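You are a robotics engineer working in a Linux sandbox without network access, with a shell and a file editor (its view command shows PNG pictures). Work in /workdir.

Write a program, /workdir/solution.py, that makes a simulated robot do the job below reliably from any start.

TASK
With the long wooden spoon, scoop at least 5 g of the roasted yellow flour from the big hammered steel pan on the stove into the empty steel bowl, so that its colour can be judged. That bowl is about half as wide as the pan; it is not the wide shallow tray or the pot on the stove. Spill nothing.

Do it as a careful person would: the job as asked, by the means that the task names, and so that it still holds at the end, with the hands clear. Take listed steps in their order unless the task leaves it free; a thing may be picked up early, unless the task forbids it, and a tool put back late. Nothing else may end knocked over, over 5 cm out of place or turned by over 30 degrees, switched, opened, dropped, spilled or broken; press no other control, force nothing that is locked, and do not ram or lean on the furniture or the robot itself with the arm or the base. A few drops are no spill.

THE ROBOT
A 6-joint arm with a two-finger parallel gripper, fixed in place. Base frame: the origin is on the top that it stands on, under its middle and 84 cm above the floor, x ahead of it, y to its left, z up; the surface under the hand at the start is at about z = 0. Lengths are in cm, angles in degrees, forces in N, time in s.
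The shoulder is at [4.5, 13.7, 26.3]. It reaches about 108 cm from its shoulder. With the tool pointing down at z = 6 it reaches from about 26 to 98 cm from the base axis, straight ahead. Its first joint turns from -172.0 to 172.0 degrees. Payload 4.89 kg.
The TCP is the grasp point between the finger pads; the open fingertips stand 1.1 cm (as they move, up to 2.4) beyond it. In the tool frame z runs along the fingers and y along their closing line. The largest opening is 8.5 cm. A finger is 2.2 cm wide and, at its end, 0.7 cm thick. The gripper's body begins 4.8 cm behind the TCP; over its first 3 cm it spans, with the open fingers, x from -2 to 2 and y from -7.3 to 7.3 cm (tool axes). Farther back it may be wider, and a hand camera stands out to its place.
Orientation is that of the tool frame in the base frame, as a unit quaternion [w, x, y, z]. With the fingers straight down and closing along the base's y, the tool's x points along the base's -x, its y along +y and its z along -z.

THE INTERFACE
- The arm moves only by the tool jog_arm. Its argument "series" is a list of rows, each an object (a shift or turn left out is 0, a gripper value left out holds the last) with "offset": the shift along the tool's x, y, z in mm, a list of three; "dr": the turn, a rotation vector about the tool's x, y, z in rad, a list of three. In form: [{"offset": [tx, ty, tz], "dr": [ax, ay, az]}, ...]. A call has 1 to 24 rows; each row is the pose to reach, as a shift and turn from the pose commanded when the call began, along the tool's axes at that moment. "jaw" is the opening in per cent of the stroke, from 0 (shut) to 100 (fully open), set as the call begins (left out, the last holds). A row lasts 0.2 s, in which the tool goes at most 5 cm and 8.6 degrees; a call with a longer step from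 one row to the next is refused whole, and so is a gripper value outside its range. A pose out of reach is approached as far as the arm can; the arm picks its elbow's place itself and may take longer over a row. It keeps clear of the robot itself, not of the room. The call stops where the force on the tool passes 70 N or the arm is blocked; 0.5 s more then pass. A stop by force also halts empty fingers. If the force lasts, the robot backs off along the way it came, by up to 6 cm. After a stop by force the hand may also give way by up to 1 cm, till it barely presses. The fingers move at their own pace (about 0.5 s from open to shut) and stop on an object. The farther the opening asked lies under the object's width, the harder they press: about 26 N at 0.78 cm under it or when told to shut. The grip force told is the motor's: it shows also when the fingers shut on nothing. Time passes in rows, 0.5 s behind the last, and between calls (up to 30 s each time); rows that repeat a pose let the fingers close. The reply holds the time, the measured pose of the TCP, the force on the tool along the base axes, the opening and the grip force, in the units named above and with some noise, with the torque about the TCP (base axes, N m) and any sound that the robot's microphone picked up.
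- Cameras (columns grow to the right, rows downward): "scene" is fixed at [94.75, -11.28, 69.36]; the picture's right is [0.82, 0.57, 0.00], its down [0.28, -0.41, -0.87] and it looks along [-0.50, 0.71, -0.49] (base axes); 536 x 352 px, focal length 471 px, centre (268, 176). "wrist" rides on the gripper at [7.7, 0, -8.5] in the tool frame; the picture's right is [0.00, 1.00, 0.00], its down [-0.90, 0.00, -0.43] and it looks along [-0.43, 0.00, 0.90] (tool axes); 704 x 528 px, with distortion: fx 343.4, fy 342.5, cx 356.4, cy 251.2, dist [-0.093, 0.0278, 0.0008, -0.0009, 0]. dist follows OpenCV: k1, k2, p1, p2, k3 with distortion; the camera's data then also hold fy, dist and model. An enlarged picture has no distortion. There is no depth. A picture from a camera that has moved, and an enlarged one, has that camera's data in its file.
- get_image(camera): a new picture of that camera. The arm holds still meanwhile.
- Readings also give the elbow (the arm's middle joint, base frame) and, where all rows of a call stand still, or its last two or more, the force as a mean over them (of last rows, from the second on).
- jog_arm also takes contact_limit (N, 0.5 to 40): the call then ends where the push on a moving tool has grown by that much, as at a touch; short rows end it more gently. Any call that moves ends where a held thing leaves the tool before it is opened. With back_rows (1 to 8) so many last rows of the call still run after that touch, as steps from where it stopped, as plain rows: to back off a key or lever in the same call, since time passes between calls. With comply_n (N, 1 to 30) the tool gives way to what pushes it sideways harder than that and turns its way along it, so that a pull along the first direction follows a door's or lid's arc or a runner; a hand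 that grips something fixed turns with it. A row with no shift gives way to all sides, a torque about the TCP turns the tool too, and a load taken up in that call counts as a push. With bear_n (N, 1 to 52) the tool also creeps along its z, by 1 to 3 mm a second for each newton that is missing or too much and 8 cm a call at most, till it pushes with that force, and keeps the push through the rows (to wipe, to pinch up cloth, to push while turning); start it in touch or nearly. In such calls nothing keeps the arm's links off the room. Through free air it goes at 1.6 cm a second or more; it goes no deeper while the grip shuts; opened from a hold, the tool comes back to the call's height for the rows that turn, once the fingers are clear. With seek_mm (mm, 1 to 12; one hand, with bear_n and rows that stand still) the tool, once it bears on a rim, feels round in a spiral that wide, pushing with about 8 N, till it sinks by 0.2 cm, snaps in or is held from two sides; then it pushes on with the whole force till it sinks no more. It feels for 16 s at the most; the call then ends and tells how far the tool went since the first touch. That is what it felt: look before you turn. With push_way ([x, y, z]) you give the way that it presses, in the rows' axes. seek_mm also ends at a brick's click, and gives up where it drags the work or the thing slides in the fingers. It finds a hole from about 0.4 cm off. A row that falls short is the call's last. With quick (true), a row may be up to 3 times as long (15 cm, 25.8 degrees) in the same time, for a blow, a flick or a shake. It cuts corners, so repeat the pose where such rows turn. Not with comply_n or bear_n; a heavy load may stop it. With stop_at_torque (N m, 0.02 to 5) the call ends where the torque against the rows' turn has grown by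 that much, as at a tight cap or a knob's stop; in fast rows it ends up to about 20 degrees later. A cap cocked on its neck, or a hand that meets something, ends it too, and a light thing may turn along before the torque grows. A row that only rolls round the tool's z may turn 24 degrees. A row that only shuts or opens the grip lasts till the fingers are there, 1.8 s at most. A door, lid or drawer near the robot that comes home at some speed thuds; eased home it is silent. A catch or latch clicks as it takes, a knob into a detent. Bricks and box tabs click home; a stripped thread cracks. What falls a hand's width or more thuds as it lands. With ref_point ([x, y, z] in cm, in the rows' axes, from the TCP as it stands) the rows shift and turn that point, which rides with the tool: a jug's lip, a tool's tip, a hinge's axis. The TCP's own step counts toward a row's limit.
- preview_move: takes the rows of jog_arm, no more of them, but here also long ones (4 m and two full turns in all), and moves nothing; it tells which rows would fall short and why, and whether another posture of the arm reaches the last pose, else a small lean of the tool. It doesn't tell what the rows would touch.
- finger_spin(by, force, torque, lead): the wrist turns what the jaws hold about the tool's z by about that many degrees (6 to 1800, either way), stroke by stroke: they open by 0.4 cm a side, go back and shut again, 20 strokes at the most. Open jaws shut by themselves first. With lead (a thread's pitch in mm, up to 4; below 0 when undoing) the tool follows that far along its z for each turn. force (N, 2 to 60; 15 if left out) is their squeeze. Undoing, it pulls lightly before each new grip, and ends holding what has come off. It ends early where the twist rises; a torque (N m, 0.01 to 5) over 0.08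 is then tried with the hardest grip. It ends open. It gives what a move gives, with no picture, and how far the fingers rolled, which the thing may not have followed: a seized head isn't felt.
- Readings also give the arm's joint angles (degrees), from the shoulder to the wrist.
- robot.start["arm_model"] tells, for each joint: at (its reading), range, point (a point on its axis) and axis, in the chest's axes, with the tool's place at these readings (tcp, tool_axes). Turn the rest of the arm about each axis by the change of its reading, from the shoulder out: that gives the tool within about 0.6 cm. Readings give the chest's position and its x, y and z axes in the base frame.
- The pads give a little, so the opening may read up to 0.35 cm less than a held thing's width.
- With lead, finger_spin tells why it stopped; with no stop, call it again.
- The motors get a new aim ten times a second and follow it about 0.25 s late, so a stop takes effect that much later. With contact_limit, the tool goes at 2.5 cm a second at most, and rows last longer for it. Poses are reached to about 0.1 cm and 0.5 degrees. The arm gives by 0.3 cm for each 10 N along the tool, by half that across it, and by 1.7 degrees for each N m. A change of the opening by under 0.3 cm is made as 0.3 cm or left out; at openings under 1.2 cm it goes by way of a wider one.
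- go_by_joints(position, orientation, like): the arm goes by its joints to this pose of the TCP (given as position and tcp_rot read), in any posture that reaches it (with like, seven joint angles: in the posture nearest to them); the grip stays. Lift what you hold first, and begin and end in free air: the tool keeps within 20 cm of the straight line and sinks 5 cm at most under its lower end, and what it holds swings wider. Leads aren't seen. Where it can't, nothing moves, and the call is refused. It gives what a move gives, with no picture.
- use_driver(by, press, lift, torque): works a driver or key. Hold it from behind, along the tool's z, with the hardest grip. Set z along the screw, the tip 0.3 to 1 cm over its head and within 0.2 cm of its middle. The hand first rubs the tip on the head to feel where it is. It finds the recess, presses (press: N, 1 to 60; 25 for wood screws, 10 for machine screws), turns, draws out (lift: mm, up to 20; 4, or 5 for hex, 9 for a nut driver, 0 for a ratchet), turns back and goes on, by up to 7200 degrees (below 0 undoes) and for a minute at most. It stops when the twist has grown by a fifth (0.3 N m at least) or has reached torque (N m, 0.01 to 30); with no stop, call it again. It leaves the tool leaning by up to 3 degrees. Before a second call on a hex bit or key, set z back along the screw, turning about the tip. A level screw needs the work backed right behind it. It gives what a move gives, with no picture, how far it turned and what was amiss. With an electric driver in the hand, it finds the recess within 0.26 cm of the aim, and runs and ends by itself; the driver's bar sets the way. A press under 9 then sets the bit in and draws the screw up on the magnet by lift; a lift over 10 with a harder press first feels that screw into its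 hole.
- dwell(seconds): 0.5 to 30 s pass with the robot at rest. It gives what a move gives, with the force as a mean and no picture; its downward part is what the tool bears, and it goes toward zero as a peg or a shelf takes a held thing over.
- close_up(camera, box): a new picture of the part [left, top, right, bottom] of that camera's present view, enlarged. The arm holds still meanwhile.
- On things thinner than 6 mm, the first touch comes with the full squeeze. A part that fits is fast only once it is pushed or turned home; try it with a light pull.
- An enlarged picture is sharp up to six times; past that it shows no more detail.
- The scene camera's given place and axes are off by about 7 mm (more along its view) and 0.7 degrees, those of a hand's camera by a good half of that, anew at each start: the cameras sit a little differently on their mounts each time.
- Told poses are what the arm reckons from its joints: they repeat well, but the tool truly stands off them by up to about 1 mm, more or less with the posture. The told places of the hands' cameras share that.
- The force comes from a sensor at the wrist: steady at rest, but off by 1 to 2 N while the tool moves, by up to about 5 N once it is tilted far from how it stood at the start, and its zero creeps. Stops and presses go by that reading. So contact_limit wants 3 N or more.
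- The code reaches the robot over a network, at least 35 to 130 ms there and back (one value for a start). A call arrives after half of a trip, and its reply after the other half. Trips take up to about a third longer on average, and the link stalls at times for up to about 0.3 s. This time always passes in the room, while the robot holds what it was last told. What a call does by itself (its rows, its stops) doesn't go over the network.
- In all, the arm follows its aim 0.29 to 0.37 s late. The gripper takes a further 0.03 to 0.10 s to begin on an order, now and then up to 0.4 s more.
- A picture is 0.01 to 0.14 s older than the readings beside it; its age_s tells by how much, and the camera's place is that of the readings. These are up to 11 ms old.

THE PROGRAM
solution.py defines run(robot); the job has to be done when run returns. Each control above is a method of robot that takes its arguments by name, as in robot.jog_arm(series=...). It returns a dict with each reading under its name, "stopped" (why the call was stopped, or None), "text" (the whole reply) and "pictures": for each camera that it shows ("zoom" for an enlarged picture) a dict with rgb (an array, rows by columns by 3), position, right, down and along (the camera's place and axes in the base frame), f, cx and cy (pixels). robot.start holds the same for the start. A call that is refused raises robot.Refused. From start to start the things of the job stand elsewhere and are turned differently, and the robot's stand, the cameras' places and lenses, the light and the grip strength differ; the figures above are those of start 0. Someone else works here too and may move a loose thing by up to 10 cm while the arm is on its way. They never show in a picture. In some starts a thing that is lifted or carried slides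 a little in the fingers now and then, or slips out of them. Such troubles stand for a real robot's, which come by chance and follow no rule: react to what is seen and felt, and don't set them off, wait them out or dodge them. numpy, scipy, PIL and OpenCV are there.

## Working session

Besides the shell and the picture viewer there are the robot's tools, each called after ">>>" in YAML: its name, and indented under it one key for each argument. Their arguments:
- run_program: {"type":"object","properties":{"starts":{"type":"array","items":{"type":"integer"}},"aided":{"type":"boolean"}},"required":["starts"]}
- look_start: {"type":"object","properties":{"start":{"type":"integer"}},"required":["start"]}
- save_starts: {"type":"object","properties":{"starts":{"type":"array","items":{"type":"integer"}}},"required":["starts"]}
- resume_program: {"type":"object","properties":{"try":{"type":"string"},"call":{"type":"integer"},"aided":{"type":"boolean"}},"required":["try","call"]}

Start 0 reads:
time_s: 0.0
position: [54.1, 18.82, 37.67]
tcp_rot: [0.0, 0.0, 1.0, 0.0]
contact_force: [0.0, 0.0, 0.0]
ft_torque: [0.0, 0.0, 0.0]
gripper_width: 8.51
grip_force: 0.0
joint angles: [6.3, 1.8, 0.0, 98.4, 100.1, 90.0, 6.4]
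elbow: [7.2, 0.78, 68.8]
chest position: [-0.0, 0.02, 26.3]
chest axes: [[1.0, 0.0, 0.0], [0.0, 1.0, 0.0], [0.0, 0.0, 1.0]]
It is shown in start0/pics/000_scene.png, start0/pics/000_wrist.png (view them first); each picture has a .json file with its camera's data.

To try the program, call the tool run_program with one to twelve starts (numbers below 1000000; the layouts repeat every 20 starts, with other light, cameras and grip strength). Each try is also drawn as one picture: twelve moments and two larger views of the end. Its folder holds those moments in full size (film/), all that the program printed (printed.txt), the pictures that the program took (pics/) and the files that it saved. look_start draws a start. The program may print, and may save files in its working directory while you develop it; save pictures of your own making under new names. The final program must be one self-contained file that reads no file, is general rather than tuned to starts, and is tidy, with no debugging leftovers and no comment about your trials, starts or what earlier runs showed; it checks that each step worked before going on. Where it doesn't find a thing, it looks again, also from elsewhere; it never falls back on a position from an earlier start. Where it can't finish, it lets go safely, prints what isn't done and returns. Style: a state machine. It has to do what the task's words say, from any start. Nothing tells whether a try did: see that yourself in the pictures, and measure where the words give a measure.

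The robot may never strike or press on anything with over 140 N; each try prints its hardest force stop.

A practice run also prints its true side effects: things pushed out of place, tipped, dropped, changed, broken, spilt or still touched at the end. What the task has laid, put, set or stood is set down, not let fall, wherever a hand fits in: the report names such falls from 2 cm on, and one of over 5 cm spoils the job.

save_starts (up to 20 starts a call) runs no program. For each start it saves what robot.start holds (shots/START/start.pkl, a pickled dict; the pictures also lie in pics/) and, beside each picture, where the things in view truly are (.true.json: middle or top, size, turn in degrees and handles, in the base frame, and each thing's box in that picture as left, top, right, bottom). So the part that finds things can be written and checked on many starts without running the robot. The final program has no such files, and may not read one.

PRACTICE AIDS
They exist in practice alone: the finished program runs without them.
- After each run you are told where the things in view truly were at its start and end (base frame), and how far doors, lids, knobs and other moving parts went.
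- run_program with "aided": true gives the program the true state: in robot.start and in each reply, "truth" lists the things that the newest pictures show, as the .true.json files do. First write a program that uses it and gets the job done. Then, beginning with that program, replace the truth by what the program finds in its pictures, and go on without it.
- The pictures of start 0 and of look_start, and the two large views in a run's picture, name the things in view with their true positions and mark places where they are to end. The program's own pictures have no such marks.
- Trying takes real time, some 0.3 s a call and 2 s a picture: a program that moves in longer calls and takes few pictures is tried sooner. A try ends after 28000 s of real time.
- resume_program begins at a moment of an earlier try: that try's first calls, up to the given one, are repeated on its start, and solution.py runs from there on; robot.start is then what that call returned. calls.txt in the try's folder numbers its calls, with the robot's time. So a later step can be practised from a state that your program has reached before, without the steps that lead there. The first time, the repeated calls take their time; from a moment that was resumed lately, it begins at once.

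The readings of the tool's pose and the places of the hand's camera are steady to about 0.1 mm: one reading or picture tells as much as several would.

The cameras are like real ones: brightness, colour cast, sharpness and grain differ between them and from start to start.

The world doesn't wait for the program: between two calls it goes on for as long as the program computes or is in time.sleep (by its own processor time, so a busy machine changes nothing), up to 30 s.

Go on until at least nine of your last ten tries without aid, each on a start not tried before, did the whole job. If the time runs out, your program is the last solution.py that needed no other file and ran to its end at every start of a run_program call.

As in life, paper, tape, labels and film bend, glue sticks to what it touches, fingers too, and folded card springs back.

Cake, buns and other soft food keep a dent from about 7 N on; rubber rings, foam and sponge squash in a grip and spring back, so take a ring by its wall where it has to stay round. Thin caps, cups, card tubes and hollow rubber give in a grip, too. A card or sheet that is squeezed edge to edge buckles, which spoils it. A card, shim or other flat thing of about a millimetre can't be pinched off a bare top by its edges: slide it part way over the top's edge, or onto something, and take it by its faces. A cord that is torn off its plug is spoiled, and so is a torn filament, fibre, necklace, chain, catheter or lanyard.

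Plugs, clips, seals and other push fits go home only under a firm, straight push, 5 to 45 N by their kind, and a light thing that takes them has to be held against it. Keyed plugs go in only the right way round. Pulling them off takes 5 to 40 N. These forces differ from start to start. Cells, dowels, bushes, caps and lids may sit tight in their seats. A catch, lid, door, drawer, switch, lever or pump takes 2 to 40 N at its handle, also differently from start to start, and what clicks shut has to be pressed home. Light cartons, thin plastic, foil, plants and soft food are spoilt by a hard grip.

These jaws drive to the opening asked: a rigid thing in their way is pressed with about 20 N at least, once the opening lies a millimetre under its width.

```bash
cd /workdir; ls -laR . | head -50; cat start0/pics/*.json; nproc; free -g; python3 -c "import cv2, scipy, numpy; print(cv2.__version__, scipy.__version__, numpy.__version__)"
```

```text
.:
total 16
drwxr-xr-x  4 agent agent 4096 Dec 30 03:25 .
drwxr-xr-x 22 root  root  4096 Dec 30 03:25 ..
drwxr-xr-x  2 agent agent 4096 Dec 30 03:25 pics
drwxr-xr-x  3 agent agent 4096 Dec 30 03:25 start0

./pics:
total 8
drwxr-xr-x 2 agent agent 4096 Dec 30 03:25 .
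drwxr-xr-x 4 agent agent 4096 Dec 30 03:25 ..

./start0:
total 12
drwxr-xr-x 3 agent agent 4096 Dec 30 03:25 .
drwxr-xr-x 4 agent agent 4096 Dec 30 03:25 ..
drwxr-xr-x 2 agent agent 4096 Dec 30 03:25 pics

./start0/pics:
total 816
drwxr-xr-x 2 agent agent   4096 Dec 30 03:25 .
drwxr-xr-x 3 agent agent   4096 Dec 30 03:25 ..
-rw-r--r-- 1 agent agent    195 Jan  1  1970 000_scene.json
-rw-r--r-- 1 agent agent 272802 Jan  1  1970 000_scene.png
-rw-r--r-- 1 agent agent    272 Jan  1  1970 000_wrist.json
-rw-r--r-- 1 agent agent 541797 Jan  1  1970 000_wrist.png
{"position": [94.75, -11.28, 69.36], "right": [0.8215, 0.5703, 0.0], "down": [0.2813, -0.4052, -0.8699], "along": [-0.4961, 0.7146, -0.4933], "f": 471.0, "cx": 268.0, "cy": 176.0, "age_s": 0.033}{"position": [46.51, 18.82, 46.09], "right": [0.0018, 1.0, -0.0015], "down": [0.9028, -0.0009, 0.4301], "along": [0.4301, -0.0022, -0.9028], "f": 343.4, "cx": 356.4, "cy": 251.2, "fy": 342.5, "dist": [-0.093, 0.0278, 0.0008, -0.0009, 0], "model": "radial", "age_s": 0.049}2
               total        used        free      shared  buff/cache   available
Mem:               3           0           3           0           0           3
Swap:              0           0           0
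4.12.0 1.16.1 2.3.5
```

View /workdir/start0/pics/000_scene.png

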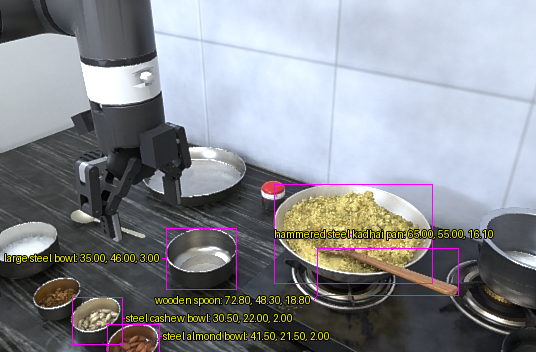

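View /workdir/start0/pics/000_wrist.png

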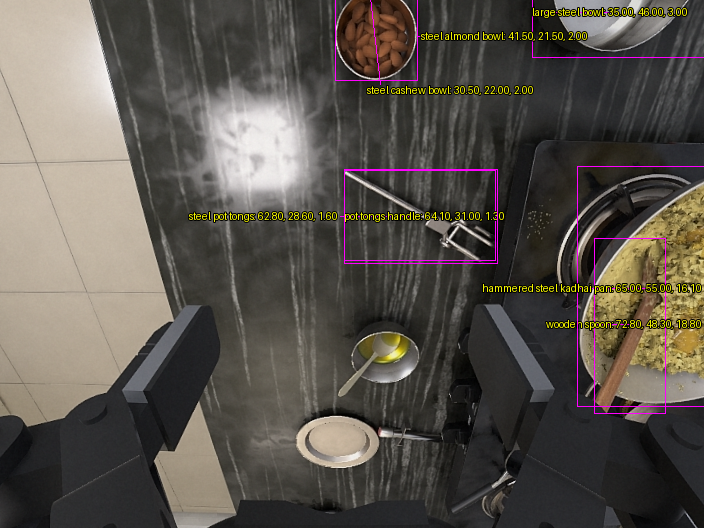

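>>> save_starts:
  starts: [0,1,2,3,4,5,6,7,8,9,10,11,12,13,14,15,16,17,18,19]

```text
shots/0: start.pkl, pics/000_scene.true.json, pics/000_wrist.true.json
shots/1: start.pkl, pics/000_scene.true.json, pics/000_wrist.true.json
shots/2: start.pkl, pics/000_scene.true.json, pics/000_wrist.true.json
shots/3: start.pkl, pics/000_scene.true.json, pics/000_wrist.true.json
shots/4: start.pkl, pics/000_scene.true.json, pics/000_wrist.true.json
shots/5: start.pkl, pics/000_scene.true.json, pics/000_wrist.true.json
shots/6: start.pkl, pics/000_scene.true.json, pics/000_wrist.true.json
shots/7: start.pkl, pics/000_scene.true.json, pics/000_wrist.true.json
shots/8: start.pkl, pics/000_scene.true.json, pics/000_wrist.true.json
shots/9: start.pkl, pics/000_scene.true.json, pics/000_wrist.true.json
shots/10: start.pkl, pics/000_scene.true.json, pics/000_wrist.true.json
shots/11: start.pkl, pics/000_scene.true.json, pics/000_wrist.true.json
shots/12: start.pkl, pics/000_scene.true.json, pics/000_wrist.true.json
shots/13: start.pkl, pics/000_scene.true.json, pics/000_wrist.true.json
shots/14: start.pkl, pics/000_scene.true.json, pics/000_wrist.true.json
shots/15: start.pkl, pics/000_scene.true.json, pics/000_wrist.true.json
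shots/16: start.pkl, pics/000_scene.true.json, pics/000_wrist.true.json
shots/17: start.pkl, pics/000_scene.true.json, pics/000_wrist.true.json
shots/18: start.pkl, pics/000_scene.true.json, pics/000_wrist.true.json
shots/19: start.pkl, pics/000_scene.true.json, pics/000_wrist.true.json
```

```bash
cd /workdir; ls -R shots/0; cat shots/0/pics/*.true.json; python3 -c "
import pickle
d=pickle.load(open('shots/0/start.pkl','rb'))
for k,v in d.items():
    if k=='pictures':
        for c,p in v.items(): print(c,{a:(b if a!='rgb' else b.shape) for a,b in p.items()})
    else: print(k,':',v)
"
```

```text
shots/0:
pics
start.pkl

shots/0/pics:
000_scene.json
000_scene.png
000_scene.true.json
000_wrist.json
000_wrist.png
000_wrist.true.json
{"time_s": 0.0, "things": [{"name": "wooden spoon", "centre": [72.8, 48.3, 18.8], "size": [33.2, 6.2, 1.2], "yaw": -26.0, "tilt": 22, "foot_top_z": [11.8, 25.8], "box": [317, 248, 458, 295]}, {"name": "hammered steel kadhai pan", "centre": [65.0, 55.0, 16.1], "size": [28.0, 28.0, 8.0], "yaw": 0.0, "tilt": 0, "foot_top_z": [12.1, 20.1], "box": [274, 184, 432, 283]}, {"name": "large steel bowl", "centre": [35.0, 46.0, 3.0], "size": [15.0, 14.6, 6.0], "yaw": 0.0, "tilt": 0, "foot_top_z": [0.0, 6.0], "box": [166, 228, 236, 289]}, {"name": "steel almond bowl", "centre": [41.5, 21.5, 2.0], "size": [8.6, 8.4, 4.0], "yaw": 0.0, "tilt": 0, "foot_top_z": [0.0, 4.0], "box": [107, 324, 159, 352]}, {"name": "pot tongs handle", "centre": [64.1, 31.0, 1.3], "handles": [[59.4, 22.6, 1.4]], "moves": "turns", "axis": [-0.88, 0.48, 0.0], "pivot": [65.3, 33.1, 1.3], "now": -6.0, "shut_open": [-6.0, 35.0]}, {"name": "steel pot tongs", "centre": [62.8, 28.6, 1.6], "size": [24.3, 5.0, 3.6], "yaw": -119.0, "tilt": 1, "foot_top_z": [-0.3, 3.6]}, {"name": "steel cashew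 bowl", "centre": [30.5, 22.0, 2.0], "size": [8.6, 8.4, 4.0], "yaw": 0.0, "tilt": 0, "foot_top_z": [0.0, 4.0], "box": [72, 297, 122, 344]}]}{"time_s": 0.0, "things": [{"name": "wooden spoon", "centre": [72.8, 48.3, 18.8], "size": [33.2, 6.2, 1.2], "yaw": -26.0, "tilt": 22, "foot_top_z": [11.8, 25.8], "box": [594, 238, 665, 413]}, {"name": "hammered steel kadhai pan", "centre": [65.0, 55.0, 16.1], "size": [28.0, 28.0, 8.0], "yaw": 0.0, "tilt": 0, "foot_top_z": [12.1, 20.1], "box": [577, 166, 729, 406]}, {"name": "large steel bowl", "centre": [35.0, 46.0, 3.0], "size": [15.0, 14.6, 6.0], "yaw": 0.0, "tilt": 0, "foot_top_z": [0.0, 6.0], "box": [532, -29, 704, 57]}, {"name": "steel almond bowl", "centre": [41.5, 21.5, 2.0], "size": [8.6, 8.4, 4.0], "yaw": 0.0, "tilt": 0, "foot_top_z": [0.0, 4.0], "box": [335, -10, 417, 80]}, {"name": "pot tongs handle", "centre": [64.1, 31.0, 1.3], "handles": [[59.4, 22.6, 1.4]], "moves": "turns", "axis": [-0.88, 0.48, 0.0], "pivot": [65.3, 33.1, 1.3], "now": -6.0, "shut_open": [-6.0, 35.0], "box": [344, 170, 495, 260]}, {"name": "steel pot tongs", "centre": [62.8, 28.6, 1.6], "size": [24.3, 5.0, 3.6], "yaw": -119.0, "tilt": 1, "foot_top_z": [-0.3, 3.6], "box": [344, 169, 497, 263]}, {"name": "steel cashew bowl", "centre": [30.5, 22.0, 2.0], "size": [8.6, 8.4, 4.0], "yaw": 0.0, "tilt": 0, "foot_top_z": [0.0, 4.0], "box": [367, -33, 393, -29]}]}stopped : None
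text : time_s: 0.0
position: [54.1, 18.82, 37.67]
tcp_rot: [0.0, 0.0, 1.0, 0.0]
contact_force: [0.0, 0.0, 0.0]
ft_torque: [0.0, 0.0, 0.0]
gripper_width: 8.51
grip_force: 0.0
joint angles: [6.3, 1.8, 0.0, 98.4, 100.1, 90.0, 6.4]
elbow: [7.2, 0.78, 68.8]
chest position: [-0.0, 0.02, 26.3]
chest axes: [[1.0, 0.0, 0.0], [0.0, 1.0, 0.0], [0.0, 0.0, 1.0]]
time_s : 0.0
position : [54.1, 18.82, 37.67]
tcp_rot : [0.0, 0.0, 1.0, 0.0]
contact_force : [0.0, 0.0, 0.0]
ft_torque : [0.0, 0.0, 0.0]
gripper_width : 8.51
grip_force : 0.0
joint angles : [6.3, 1.8, 0.0, 98.4, 100.1, 90.0, 6.4]
elbow : [7.2, 0.78, 68.8]
chest position : [-0.0, 0.02, 26.3]
chest axes : [[1.0, 0.0, 0.0], [0.0, 1.0, 0.0], [0.0, 0.0, 1.0]]
scene {'position': array([ 94.75, -11.28,  69.36]), 'right': array([0.8215, 0.5703, 0.    ]), 'down': array([ 0.2813, -0.4052, -0.8699]), 'along': array([-0.4961,  0.7146, -0.4933]), 'f': 471.0, 'cx': 268.0, 'cy': 176.0, 'age_s': 0.033, 'rgb': (352, 536, 3)}
wrist {'position': array([46.51, 18.82, 46.09]), 'right': array([ 0.0018,  1.    , -0.0015]), 'down': array([ 9.028e-01, -9.000e-04,  4.301e-01]), 'along': array([ 0.4301, -0.0022, -0.9028]), 'f': 343.4, 'cx': 356.4, 'cy': 251.2, 'fy': 342.5, 'dist': array([-0.093 ,  0.0278,  0.0008, -0.0009,  0.    ]), 'model': 'radial', 'age_s': 0.049, 'rgb': (528, 704, 3)}
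arm_model : {'at': [6.33, 1.77, 0.0, 98.36, 100.12, 90.01, 6.35], 'range': [[-170.0, 170.0], [-95.0, 112.0], [0.0, 0.0], [2.0, 164.0], [-66.0, 273.0], [-170.0, 170.0], [-175.0, 175.0]], 'point': [[6.0, 0.0, 0.0], [4.48, 13.72, 0.0], [4.48, 13.72, 0.0], [7.22, 0.84, 42.48], [45.58, 5.09, 35.59], [44.18, 17.72, 35.59], [54.12, 18.82, 25.59]], 'axis': [[0.0, 0.0, 1.0], [-0.1102, 0.9939, 0.0], [0.0, 0.0, 0.0], [-0.1102, 0.9939, 0.0], [0.1102, -0.9939, 0.0], [-0.9939, -0.1102, 0.0001], [-0.0001, -0.0001, -1.0]], 'slides': [False, False, False, False, False, False, False], 'tcp': [54.11, 18.82, 11.38], 'tool_axes': [[-1.0, 0.0004, 0.0001], [0.0004, 1.0, -0.0001], [-0.0001, -0.0001, -1.0]]}
```

```bash
cd /workdir; cat > tab.py <<'E'
import pickle, json, numpy as np
for s in range(20):
    d=pickle.load(open(f'shots/{s}/start.pkl','rb'))
    print('---',s,d['position'],d['tcp_rot'],'chest',d['chest position'],'cam',d['pictures']['scene']['position'],d['pictures']['scene']['along'],d['pictures']['scene']['f'],d['pictures']['scene']['rgb'].shape, d['pictures']['wrist']['f'])
    seen={}
    for c in ('scene','wrist'):
        for t in json.load(open(f'shots/{s}/pics/000_{c}.true.json'))['things']:
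            seen.setdefault(t['name'],t)
    for n,t in seen.items():
        if 'handle' in n: continue
        print('   ',n,t['centre'],t.get('size'),t.get('yaw'),t.get('tilt'),t.get('foot_top_z'))
E
python3 tab.py
cat > mont.py <<'E'
import sys, cv2, numpy as np
def mont(files, cols, out, scale=1.0):
    ims=[cv2.imread(f) for f in files]
    h=max(i.shape[0] for i in ims); w=max(i.shape[1] for i in ims)
    rows=(len(ims)+cols-1)//cols
    M=np.zeros((rows*h,cols*w,3),np.uint8)
    for k,i in enumerate(ims):
        i=i.copy()
        cv2.putText(i,files[k][-40:],(3,12),0,0.4,(0,0,255),1)
        M[k//cols*h:k//cols*h+i.shape[0],k%cols*w:k%cols*w+i.shape[1]]=i
    if scale!=1: M=cv2.resize(M,None,fx=scale,fy=scale,interpolation=cv2.INTER_AREA)
    cv2.imwrite(out,M)
if __name__=='__main__':
    mont(sys.argv[4:],int(sys.argv[2]),sys.argv[1],float(sys.argv[3]))
E
mkdir -p v; python3 mont.py v/a.png 3 1 shots/{0..8}/pics/000_scene.png;  python3 mont.py v/b.png 3 1 shots/{9..19}/pics/000_scene.png
```

```text
--- 0 [54.1, 18.82, 37.67] [0.0, 0.0, 1.0, 0.0] chest [-0.0, 0.02, 26.3] cam [ 94.75 -11.28  69.36] [-0.4961  0.7146 -0.4933] 471.0 (352, 536, 3) 343.4
    wooden spoon [72.8, 48.3, 18.8] [33.2, 6.2, 1.2] -26.0 22 [11.8, 25.8]
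    hammered steel kadhai pan [65.0, 55.0, 16.1] [28.0, 28.0, 8.0] 0.0 0 [12.1, 20.1]
    large steel bowl [35.0, 46.0, 3.0] [15.0, 14.6, 6.0] 0.0 0 [0.0, 6.0]
    steel almond bowl [41.5, 21.5, 2.0] [8.6, 8.4, 4.0] 0.0 0 [0.0, 4.0]
    steel pot tongs [62.8, 28.6, 1.6] [24.3, 5.0, 3.6] -119.0 1 [-0.3, 3.6]
    steel cashew bowl [30.5, 22.0, 2.0] [8.6, 8.4, 4.0] 0.0 0 [0.0, 4.0]
--- 1 [54.71, 32.67, 34.59] [0.001, -0.001, 1.0, -0.001] chest [-0.0, -0.01, 26.28] cam [-10.87  66.58  87.91] [ 0.5989 -0.2953 -0.7444] 440.0 (352, 536, 3) 343.4
    wooden spoon [62.8, 48.3, 18.8] [33.2, 6.2, 1.2] -26.0 22 [11.8, 25.8]
    hammered steel kadhai pan [55.0, 55.0, 16.1] [28.0, 28.0, 8.0] 0.0 0 [12.1, 20.1]
    large steel bowl [25.0, 46.0, 3.0] [15.0, 14.6, 6.0] 0.0 0 [0.0, 6.0]
    black pan support [54.7, 54.2, 10.3] [22.6, 22.6, 3.5] 36.0 0 [8.6, 12.1]
    steel pot tongs [52.8, 28.6, 1.6] [24.3, 5.0, 3.6] -119.0 1 [-0.3, 3.6]
    left gas knob [71.7, 37.7, 4.9] None None None None
    steel ghee spoon [77.0, 21.1, 3.5] [14.1, 4.7, 1.0] -50.0 29 [-0.4, 7.4]
    steel ghee bowl [75.3, 23.9, 2.4] [10.6, 10.3, 4.8] 0.0 0 [0.0, 4.8]
    middle gas knob [82.6, 37.7, 4.9] None None None None
    steel almond bowl [31.5, 21.5, 2.0] [8.6, 8.4, 4.0] 0.0 0 [0.0, 4.0]
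--- 2 [46.07, 4.45, 43.81] [-0.001, 0.0, 1.0, 0.0] chest [0.01, 0.0, 26.3] cam [100.53 -21.22  66.44] [-0.5528  0.7225 -0.4153] 456.6 (352, 536, 3) 343.4
    wooden spoon [72.8, 48.3, 18.8] [33.2, 6.2, 1.2] -26.0 22 [11.8, 25.8]
    hammered steel kadhai pan [65.0, 55.0, 16.1] [28.0, 28.0, 8.0] 0.0 0 [12.1, 20.1]
    large steel bowl [35.0, 46.0, 3.0] [15.0, 14.6, 6.0] 0.0 0 [0.0, 6.0]
--- 3 [6.05, 48.44, 33.99] [0.0, -0.001, 1.0, 0.001] chest [-0.01, -0.0, 26.29] cam [89.82  6.94 81.2 ] [-0.5258  0.5411 -0.6564] 475.1 (352, 536, 3) 343.4
    wooden spoon [67.8, 48.3, 18.8] [33.2, 6.2, 1.2] -26.0 22 [11.8, 25.8]
    hammered steel kadhai pan [60.0, 55.0, 16.1] [28.0, 28.0, 8.0] 0.0 0 [12.1, 20.1]
    large steel bowl [30.0, 46.0, 3.0] [15.0, 14.6, 6.0] 0.0 0 [0.0, 6.0]
    big steel spoon [-1.0, 44.3, 0.2] [22.6, 5.6, 1.3] 12.0 3 [-1.1, 1.5]
    steel sugar bowl [-4.0, 25.0, 3.1] [14.0, 13.6, 6.2] 0.0 0 [0.0, 6.2]
    wide steel mixing tray [1.0, 74.0, 2.0] [29.6, 29.2, 4.1] 0.0 0 [0.0, 4.1]
    steel raisin bowl [14.5, 21.0, 2.0] [8.6, 8.4, 4.0] 0.0 0 [0.0, 4.0]
--- 4 [35.93, 43.02, 40.42] [0.0, -0.001, 1.0, 0.001] chest [-0.01, -0.01, 26.3] cam [ 64.52 -16.62  75.94] [-0.2376  0.7725 -0.5889] 449.9 (352, 536, 3) 343.4
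    wooden spoon [67.8, 48.3, 18.8] [33.2, 6.2, 1.2] -26.0 22 [11.8, 25.8]
    hammered steel kadhai pan [60.0, 55.0, 16.1] [28.0, 28.0, 8.0] 0.0 0 [12.1, 20.1]
    large steel bowl [30.0, 46.0, 3.0] [15.0, 14.6, 6.0] 0.0 0 [0.0, 6.0]
    black pan support [59.7, 54.2, 10.3] [22.6, 22.6, 3.5] 36.0 0 [8.6, 12.1]
    steel almond bowl [36.5, 21.5, 2.0] [8.6, 8.4, 4.0] 0.0 0 [0.0, 4.0]
--- 5 [38.38, 21.58, 37.73] [-0.001, 0.0, 1.0, 0.0] chest [-0.01, 0.02, 26.31] cam [ 6.47 73.64 88.4 ] [ 0.5216 -0.3836 -0.7621] 463.2 (352, 536, 3) 343.4
    wooden spoon [72.8, 48.3, 18.8] [33.2, 6.2, 1.2] -26.0 22 [11.8, 25.8]
    hammered steel kadhai pan [65.0, 55.0, 16.1] [28.0, 28.0, 8.0] 0.0 0 [12.1, 20.1]
    large steel bowl [35.0, 46.0, 3.0] [15.0, 14.6, 6.0] 0.0 0 [0.0, 6.0]
    steel almond bowl [41.5, 21.5, 2.0] [8.6, 8.4, 4.0] 0.0 0 [0.0, 4.0]
    steel cashew bowl [30.5, 22.0, 2.0] [8.6, 8.4, 4.0] 0.0 0 [0.0, 4.0]
    steel raisin bowl [19.5, 21.0, 2.0] [8.6, 8.4, 4.0] 0.0 0 [0.0, 4.0]
--- 6 [31.99, 35.07, 35.88] [0.0, 0.0, 1.0, 0.0] chest [0.01, 0.0, 26.29] cam [ 8.07 71.79 94.05] [ 0.4901 -0.3465 -0.7998] 483.6 (352, 536, 3) 343.4
    wooden spoon [72.8, 48.3, 18.8] [33.2, 6.2, 1.2] -26.0 22 [11.8, 25.8]
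    hammered steel kadhai pan [65.0, 55.0, 16.1] [28.0, 28.0, 8.0] 0.0 0 [12.1, 20.1]
    large steel bowl [35.0, 46.0, 3.0] [15.0, 14.6, 6.0] 0.0 0 [0.0, 6.0]
    steel cashew bowl [30.5, 22.0, 2.0] [8.6, 8.4, 4.0] 0.0 0 [0.0, 4.0]
    steel almond bowl [41.5, 21.5, 2.0] [8.6, 8.4, 4.0] 0.0 0 [0.0, 4.0]
    steel raisin bowl [19.5, 21.0, 2.0] [8.6, 8.4, 4.0] 0.0 0 [0.0, 4.0]
--- 7 [48.55, 2.02, 35.69] [0.0, 0.001, 1.0, 0.0] chest [0.0, -0.01, 26.3] cam [124.24   9.36  66.11] [-0.8226  0.3396 -0.4561] 447.8 (352, 536, 3) 343.4
    wooden spoon [72.8, 48.3, 18.8] [33.2, 6.2, 1.2] -26.0 22 [11.8, 25.8]
    hammered steel kadhai pan [65.0, 55.0, 16.1] [28.0, 28.0, 8.0] 0.0 0 [12.1, 20.1]
    large steel bowl [35.0, 46.0, 3.0] [15.0, 14.6, 6.0] 0.0 0 [0.0, 6.0]
    steel almond bowl [41.5, 21.5, 2.0] [8.6, 8.4, 4.0] 0.0 0 [0.0, 4.0]
    steel cashew bowl [30.5, 22.0, 2.0] [8.6, 8.4, 4.0] 0.0 0 [0.0, 4.0]
--- 8 [59.71, 2.55, 43.11] [-0.001, 0.0, 1.0, 0.0] chest [0.0, -0.0, 26.3] cam [109.95   1.56  79.93] [-0.6588  0.4397 -0.6105] 448.8 (352, 536, 3) 343.4
    wooden spoon [72.8, 48.3, 18.8] [33.2, 6.2, 1.2] -26.0 22 [11.8, 25.8]
    hammered steel kadhai pan [65.0, 55.0, 16.1] [28.0, 28.0, 8.0] 0.0 0 [12.1, 20.1]
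    large steel bowl [35.0, 46.0, 3.0] [15.0, 14.6, 6.0] 0.0 0 [0.0, 6.0]
--- 9 [25.1, 39.06, 36.7] [0.001, -0.001, 1.0, 0.0] chest [-0.01, -0.02, 26.31] cam [ 86.18 -11.75  73.07] [-0.4125  0.7264 -0.5497] 453.9 (352, 536, 3) 343.4
    wooden spoon [72.8, 48.3, 18.8] [33.2, 6.2, 1.2] -26.0 22 [11.8, 25.8]
    hammered steel kadhai pan [65.0, 55.0, 16.1] [28.0, 28.0, 8.0] 0.0 0 [12.1, 20.1]
    large steel bowl [35.0, 46.0, 3.0] [15.0, 14.6, 6.0] 0.0 0 [0.0, 6.0]
    steel cashew bowl [30.5, 22.0, 2.0] [8.6, 8.4, 4.0] 0.0 0 [0.0, 4.0]
    steel raisin bowl [19.5, 21.0, 2.0] [8.6, 8.4, 4.0] 0.0 0 [0.0, 4.0]
    steel almond bowl [41.5, 21.5, 2.0] [8.6, 8.4, 4.0] 0.0 0 [0.0, 4.0]
    big steel spoon [4.0, 44.3, 0.2] [22.6, 5.6, 1.3] 12.0 3 [-1.1, 1.5]
    steel sugar bowl [1.0, 25.0, 3.1] [14.0, 13.6, 6.2] 0.0 0 [0.0, 6.2]
--- 10 [27.59, 38.22, 35.58] [0.0, -0.001, 1.0, 0.0] chest [0.0, 0.0, 26.3] cam [64.79 -2.97 90.51] [-0.1809  0.6132 -0.7689] 452.0 (352, 536, 3) 343.4
    wooden spoon [72.8, 48.3, 18.8] [33.2, 6.2, 1.2] -26.0 22 [11.8, 25.8]
    hammered steel kadhai pan [65.0, 55.0, 16.1] [28.0, 28.0, 8.0] 0.0 0 [12.1, 20.1]
    large steel bowl [35.0, 46.0, 3.0] [15.0, 14.6, 6.0] 0.0 0 [0.0, 6.0]
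    steel cashew bowl [30.5, 22.0, 2.0] [8.6, 8.4, 4.0] 0.0 0 [0.0, 4.0]
    steel raisin bowl [19.5, 21.0, 2.0] [8.6, 8.4, 4.0] 0.0 0 [0.0, 4.0]
    steel almond bowl [41.5, 21.5, 2.0] [8.6, 8.4, 4.0] 0.0 0 [0.0, 4.0]
    steel sugar bowl [1.0, 25.0, 3.1] [14.0, 13.6, 6.2] 0.0 0 [0.0, 6.2]
    big steel spoon [4.0, 44.3, 0.2] [22.6, 5.6, 1.3] 12.0 3 [-1.1, 1.5]
--- 11 [36.44, 42.37, 34.11] [0.0, 0.0, 1.0, 0.0] chest [-0.01, -0.01, 26.31] cam [85.92  3.47 87.6 ] [-0.3968  0.5343 -0.7464] 470.4 (352, 536, 3) 343.4
    wooden spoon [72.8, 48.3, 18.8] [33.2, 6.2, 1.2] -26.0 22 [11.8, 25.8]
    hammered steel kadhai pan [65.0, 55.0, 16.1] [28.0, 28.0, 8.0] 0.0 0 [12.1, 20.1]
    large steel bowl [35.0, 46.0, 3.0] [15.0, 14.6, 6.0] 0.0 0 [0.0, 6.0]
    steel cashew bowl [30.5, 22.0, 2.0] [8.6, 8.4, 4.0] 0.0 0 [0.0, 4.0]
    steel almond bowl [41.5, 21.5, 2.0] [8.6, 8.4, 4.0] 0.0 0 [0.0, 4.0]
    black pan support [64.7, 54.2, 10.3] [22.6, 22.6, 3.5] 36.0 0 [8.6, 12.1]
    steel raisin bowl [19.5, 21.0, 2.0] [8.6, 8.4, 4.0] 0.0 0 [0.0, 4.0]
    steel pot tongs [62.8, 28.6, 1.6] [24.3, 5.0, 3.6] -119.0 1 [-0.3, 3.6]
--- 12 [35.13, 36.23, 33.89] [0.0, 0.001, 1.0, 0.0] chest [0.02, -0.0, 26.29] cam [ 83.65 -12.49  73.33] [-0.3875  0.7365 -0.5544] 451.5 (352, 536, 3) 343.4
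    wooden spoon [72.8, 48.3, 18.8] [33.2, 6.2, 1.2] -26.0 22 [11.8, 25.8]
    hammered steel kadhai pan [65.0, 55.0, 16.1] [28.0, 28.0, 8.0] 0.0 0 [12.1, 20.1]
    large steel bowl [35.0, 46.0, 3.0] [15.0, 14.6, 6.0] 0.0 0 [0.0, 6.0]
    steel cashew bowl [30.5, 22.0, 2.0] [8.6, 8.4, 4.0] 0.0 0 [0.0, 4.0]
    steel almond bowl [41.5, 21.5, 2.0] [8.6, 8.4, 4.0] 0.0 0 [0.0, 4.0]
    steel raisin bowl [19.5, 21.0, 2.0] [8.6, 8.4, 4.0] 0.0 0 [0.0, 4.0]
    black pan support [64.7, 54.2, 10.3] [22.6, 22.6, 3.5] 36.0 0 [8.6, 12.1]
    steel pot tongs [62.8, 28.6, 1.6] [24.3, 5.0, 3.6] -119.0 1 [-0.3, 3.6]
--- 13 [37.53, 43.1, 37.83] [0.0, 0.0, 1.0, 0.0] chest [-0.0, 0.02, 26.3] cam [87.71  7.12 89.34] [-0.4124  0.4892 -0.7685] 480.6 (352, 536, 3) 343.4
    wooden spoon [72.8, 48.3, 18.8] [33.2, 6.2, 1.2] -26.0 22 [11.8, 25.8]
    hammered steel kadhai pan [65.0, 55.0, 16.1] [28.0, 28.0, 8.0] 0.0 0 [12.1, 20.1]
    large steel bowl [35.0, 46.0, 3.0] [15.0, 14.6, 6.0] 0.0 0 [0.0, 6.0]
    black pan support [64.7, 54.2, 10.3] [22.6, 22.6, 3.5] 36.0 0 [8.6, 12.1]
    steel almond bowl [41.5, 21.5, 2.0] [8.6, 8.4, 4.0] 0.0 0 [0.0, 4.0]
    steel cashew bowl [30.5, 22.0, 2.0] [8.6, 8.4, 4.0] 0.0 0 [0.0, 4.0]
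--- 14 [12.72, 44.03, 41.55] [0.0, 0.0, 1.0, -0.001] chest [0.01, -0.0, 26.31] cam [122.29  52.48  71.65] [-0.8262 -0.0018 -0.5634] 412.6 (352, 536, 3) 343.4
    wooden spoon [72.8, 48.3, 18.8] [33.2, 6.2, 1.2] -26.0 22 [11.8, 25.8]
    hammered steel kadhai pan [65.0, 55.0, 16.1] [28.0, 28.0, 8.0] 0.0 0 [12.1, 20.1]
    large steel bowl [35.0, 46.0, 3.0] [15.0, 14.6, 6.0] 0.0 0 [0.0, 6.0]
    big steel spoon [4.0, 44.3, 0.2] [22.6, 5.6, 1.3] 12.0 3 [-1.1, 1.5]
--- 15 [24.03, 42.25, 44.64] [0.001, 0.0, 1.0, 0.001] chest [-0.01, 0.03, 26.29] cam [107.13   0.71  67.64] [-0.649   0.6119 -0.452 ] 483.6 (352, 536, 3) 343.4
    wooden spoon [72.8, 48.3, 18.8] [33.2, 6.2, 1.2] -26.0 22 [11.8, 25.8]
    hammered steel kadhai pan [65.0, 55.0, 16.1] [28.0, 28.0, 8.0] 0.0 0 [12.1, 20.1]
    large steel bowl [35.0, 46.0, 3.0] [15.0, 14.6, 6.0] 0.0 0 [0.0, 6.0]
--- 16 [51.63, 10.59, 39.56] [0.0, 0.0, 1.0, 0.0] chest [0.01, 0.0, 26.3] cam [109.61  61.95  82.41] [-0.5939 -0.2611 -0.761 ] 392.9 (352, 536, 3) 343.4
    wooden spoon [72.8, 48.3, 18.8] [33.2, 6.2, 1.2] -26.0 22 [11.8, 25.8]
    hammered steel kadhai pan [65.0, 55.0, 16.1] [28.0, 28.0, 8.0] 0.0 0 [12.1, 20.1]
    large steel bowl [35.0, 46.0, 3.0] [15.0, 14.6, 6.0] 0.0 0 [0.0, 6.0]
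    steel almond bowl [41.5, 21.5, 2.0] [8.6, 8.4, 4.0] 0.0 0 [0.0, 4.0]
    steel cashew bowl [30.5, 22.0, 2.0] [8.6, 8.4, 4.0] 0.0 0 [0.0, 4.0]
--- 17 [59.96, 14.44, 36.8] [-0.001, 0.0, 1.0, 0.0] chest [0.01, 0.01, 26.31] cam [96.27 71.59 89.09] [-0.4146 -0.3661 -0.8331] 360.3 (352, 536, 3) 343.4
    wooden spoon [72.8, 48.3, 18.8] [33.2, 6.2, 1.2] -26.0 22 [11.8, 25.8]
    hammered steel kadhai pan [65.0, 55.0, 16.1] [28.0, 28.0, 8.0] 0.0 0 [12.1, 20.1]
    large steel bowl [35.0, 46.0, 3.0] [15.0, 14.6, 6.0] 0.0 0 [0.0, 6.0]
    steel pot tongs [62.8, 28.6, 1.6] [24.3, 5.0, 3.6] -119.0 1 [-0.3, 3.6]
    steel almond bowl [41.5, 21.5, 2.0] [8.6, 8.4, 4.0] 0.0 0 [0.0, 4.0]
    steel ghee spoon [87.0, 21.1, 3.5] [14.1, 4.7, 1.0] -50.0 29 [-0.4, 7.4]
    steel ghee bowl [85.3, 23.9, 2.4] [10.6, 10.3, 4.8] 0.0 0 [0.0, 4.8]
--- 18 [13.87, 49.52, 34.91] [0.0, 0.0, 1.0, 0.0] chest [0.01, -0.02, 26.3] cam [ 60.62 -53.74  83.82] [-0.1003  0.8603 -0.4998] 483.6 (352, 536, 3) 343.4
    wooden spoon [72.8, 48.3, 18.8] [33.2, 6.2, 1.2] -26.0 22 [11.8, 25.8]
    hammered steel kadhai pan [65.0, 55.0, 16.1] [28.0, 28.0, 8.0] 0.0 0 [12.1, 20.1]
    large steel bowl [35.0, 46.0, 3.0] [15.0, 14.6, 6.0] 0.0 0 [0.0, 6.0]
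    big steel spoon [4.0, 44.3, 0.2] [22.6, 5.6, 1.3] 12.0 3 [-1.1, 1.5]
    wide steel mixing tray [6.0, 74.0, 2.0] [29.6, 29.2, 4.1] 0.0 0 [0.0, 4.1]
    steel sugar bowl [1.0, 25.0, 3.1] [14.0, 13.6, 6.2] 0.0 0 [0.0, 6.2]
    steel raisin bowl [19.5, 21.0, 2.0] [8.6, 8.4, 4.0] 0.0 0 [0.0, 4.0]
    dial [32.0, 77.0, 4.8] None None None None
--- 19 [31.51, 56.0, 37.2] [0.0, 0.0, 1.0, 0.0] chest [-0.02, -0.01, 26.3] cam [ 1.009e+02 -1.000e-02  6.904e+01] [-0.6224  0.6006 -0.502 ] 483.6 (352, 536, 3) 343.4
    wooden spoon [67.8, 48.3, 18.8] [33.2, 6.2, 1.2] -26.0 22 [11.8, 25.8]
    hammered steel kadhai pan [60.0, 55.0, 16.1] [28.0, 28.0, 8.0] 0.0 0 [12.1, 20.1]
    large steel bowl [30.0, 46.0, 3.0] [15.0, 14.6, 6.0] 0.0 0 [0.0, 6.0]
    dial [27.0, 77.0, 4.8] None None None None
    black pan support [59.7, 54.2, 10.3] [22.6, 22.6, 3.5] 36.0 0 [8.6, 12.1]
    kitchen timer [27.0, 77.0, 1.7] [6.2, 6.2, 3.4] -12.0 0 [0.0, 3.5]
```

View /workdir/v/a.png

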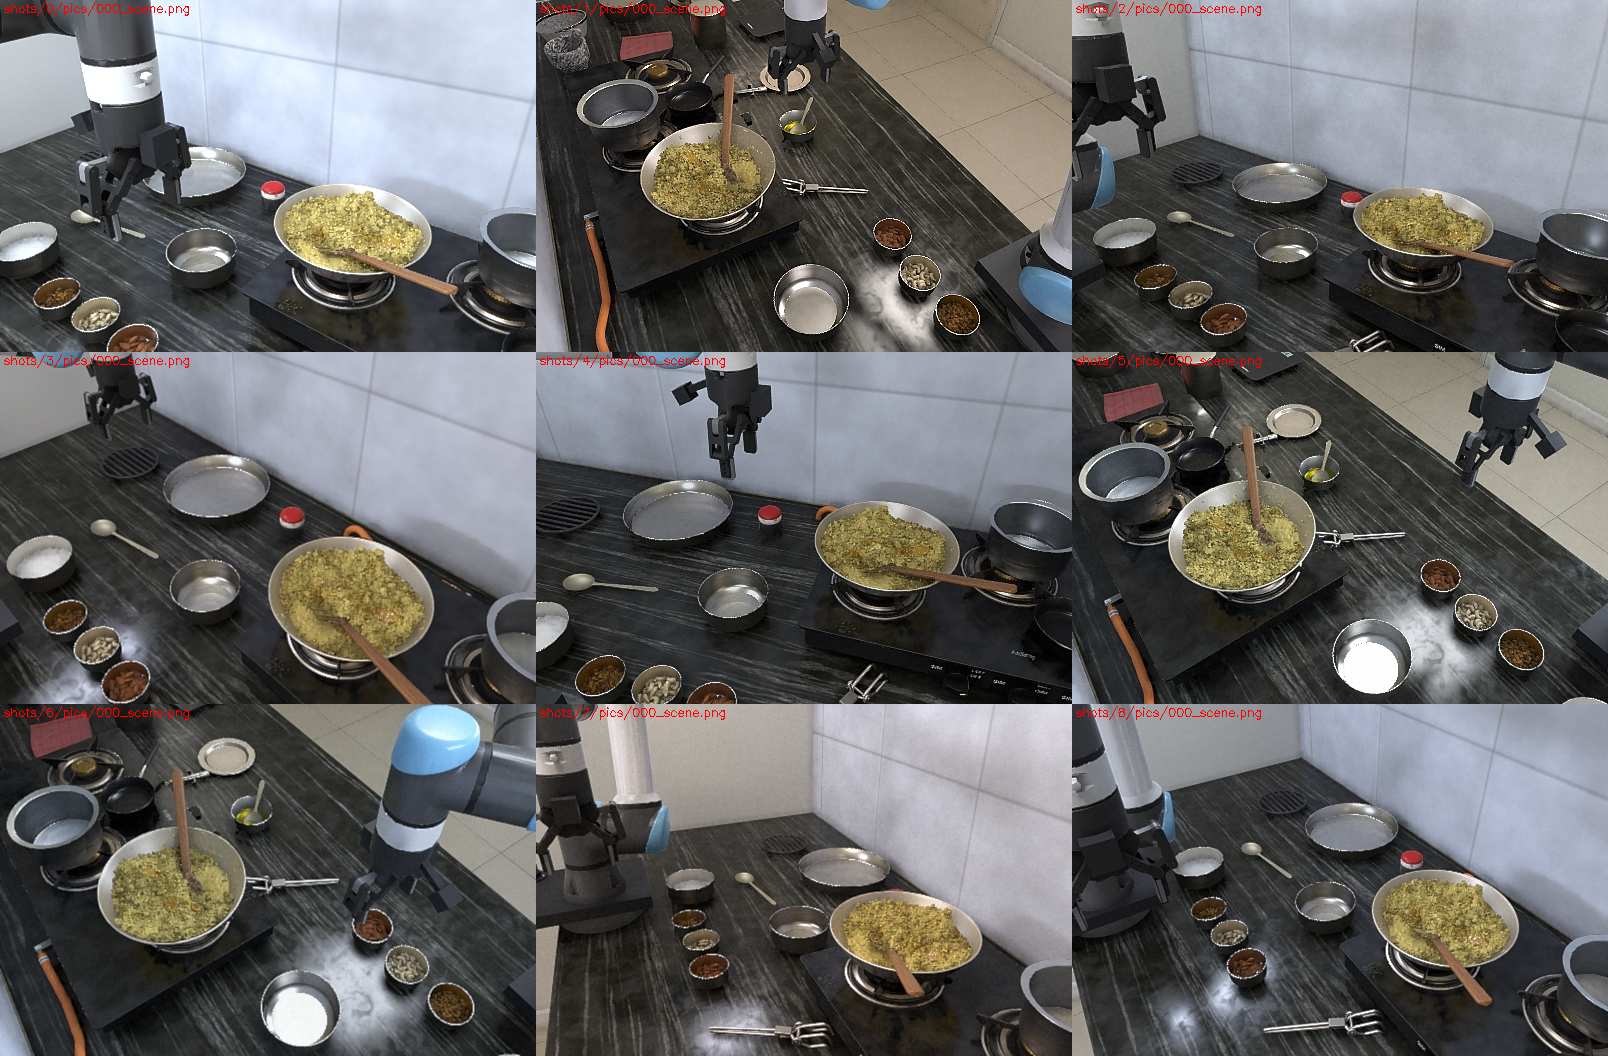

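View /workdir/v/b.png

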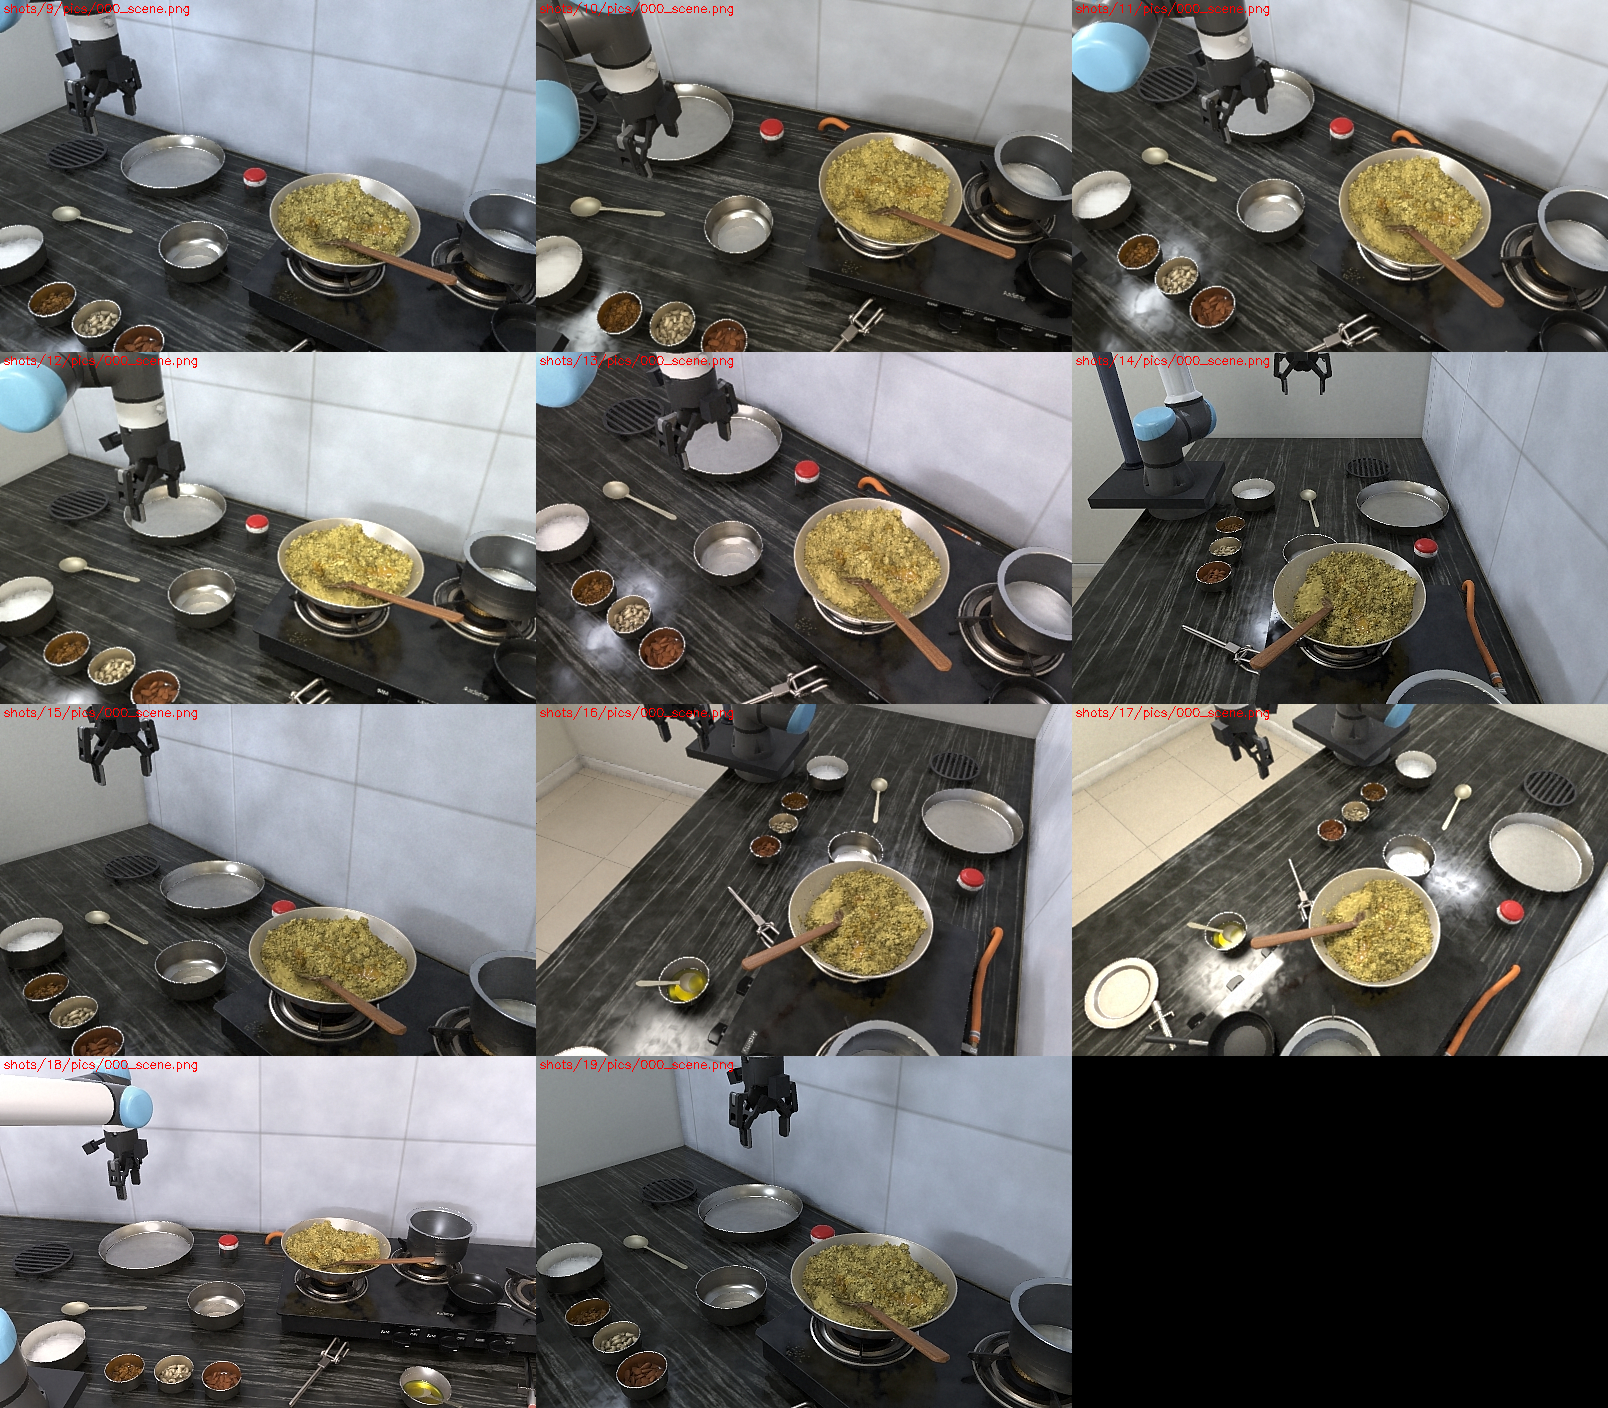

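```bash
cd /workdir; cat > lib.py <<'E'
import numpy as np, cv2, pickle
from scipy.spatial.transform import Rotation as Rot, Slerp

def q2R(q): return Rot.from_quat([q[1],q[2],q[3],q[0]]).as_matrix()
def R2q(R):
    q=Rot.from_matrix(R).as_quat(); return [float(q[3]),float(q[0]),float(q[1]),float(q[2])]
def unit(v):
    v=np.asarray(v,float); return v/np.linalg.norm(v)
def rot(axis,deg): return Rot.from_rotvec(unit(axis)*np.radians(deg)).as_matrix()
DOWN=np.diag([-1.,1.,-1.])
CAM_P=np.array([7.7,0,-8.5]); CAM_A=unit([-0.43,0,0.903])

class Arm:
    def __init__(s,robot):
        s.r=robot; s.take(robot.start); s.log=[]
    def take(s,rep):
        s.rep=rep; s.p=np.array(rep['position'],float); s.R=q2R(rep['tcp_rot']); return rep
    def rows(s,poses):
        return [dict(offset=(s.R.T@(p-s.p)*10).tolist(),dr=Rot.from_matrix(s.R.T@R).as_rotvec().tolist()) for p,R in poses]
    def path(s,way,step=4.0,turn=7.0):
        out=[]; p0,R0=s.p,s.R
        for p,R in way:
            p=np.asarray(p,float); rv=Rot.from_matrix(R0.T@R).as_rotvec()
            n=max(1,int(np.ceil(max(np.linalg.norm(p-p0)/step,np.degrees(np.linalg.norm(rv))/turn))))
            for k in range(1,n+1):
                out.append((p0+(p-p0)*k/n,R0@Rot.from_rotvec(rv*k/n).as_matrix()))
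            p0,R0=p,R
        return out
    def run(s,poses,**kw):
        for i in range(0,len(poses),24):
            rep=s.take(s.r.jog_arm(series=s.rows(poses[i:i+24]),**kw))
            if rep['stopped']: print('stopped',rep['stopped']); break
        return rep
    def go(s,p,R=None,step=4.0,turn=7.0,**kw):
        return s.run(s.path([(p,s.R if R is None else R)],step,turn),**kw)
    def look_pose(s,target,dist,yaw=0,pitch=0):
        R=rot([0,0,1],yaw)@rot([0,1,0],25.5+pitch)@DOWN
        return np.asarray(target,float)-R@CAM_A*dist-R@CAM_P,R
    def shot(s,name,cam='wrist',box=None):
        rep=s.r.get_image(camera=cam) if box is None else s.r.close_up(camera=cam,box=box)
        pic=list(rep['pictures'].values())[0]
        pickle.dump(dict(pic=pic,p=s.p,R=s.R,truth=rep.get('truth')),open(name+'.pkl','wb'))
        return pic
E
cat > ex1.py <<'E'
def run(robot):
    a=Arm(robot)
    print(robot.start.get('truth'))
    rep=a.go(a.p+[0,0,5]); print(rep['text'],rep.keys(),rep.get('pictures',{}).keys())
    k=0
    for tgt,d,yaw,pitch in [([68,52,18],38,0,-25.5),([68,52,18],38,0,0),([62,53,16],28,0,-10),([62,53,16],28,60,-30),([62,53,16],28,-26,-40),([35,46,5],35,0,0)]:
        p,R=a.look_pose(tgt,d,yaw,pitch)
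        rep=a.go(p,R); print(p,rep['text'])
        a.shot(f'w{k}'); 
        if k in (2,3,4): a.shot(f'z{k}',box=[240,160,470,340])
        k+=1
    a.shot('s0','scene',[270,170,470,310])
    a.shot('s1','scene',[290,225,380,285])
E
cat lib.py ex1.py > solution.py
```

```text
(no output)
```

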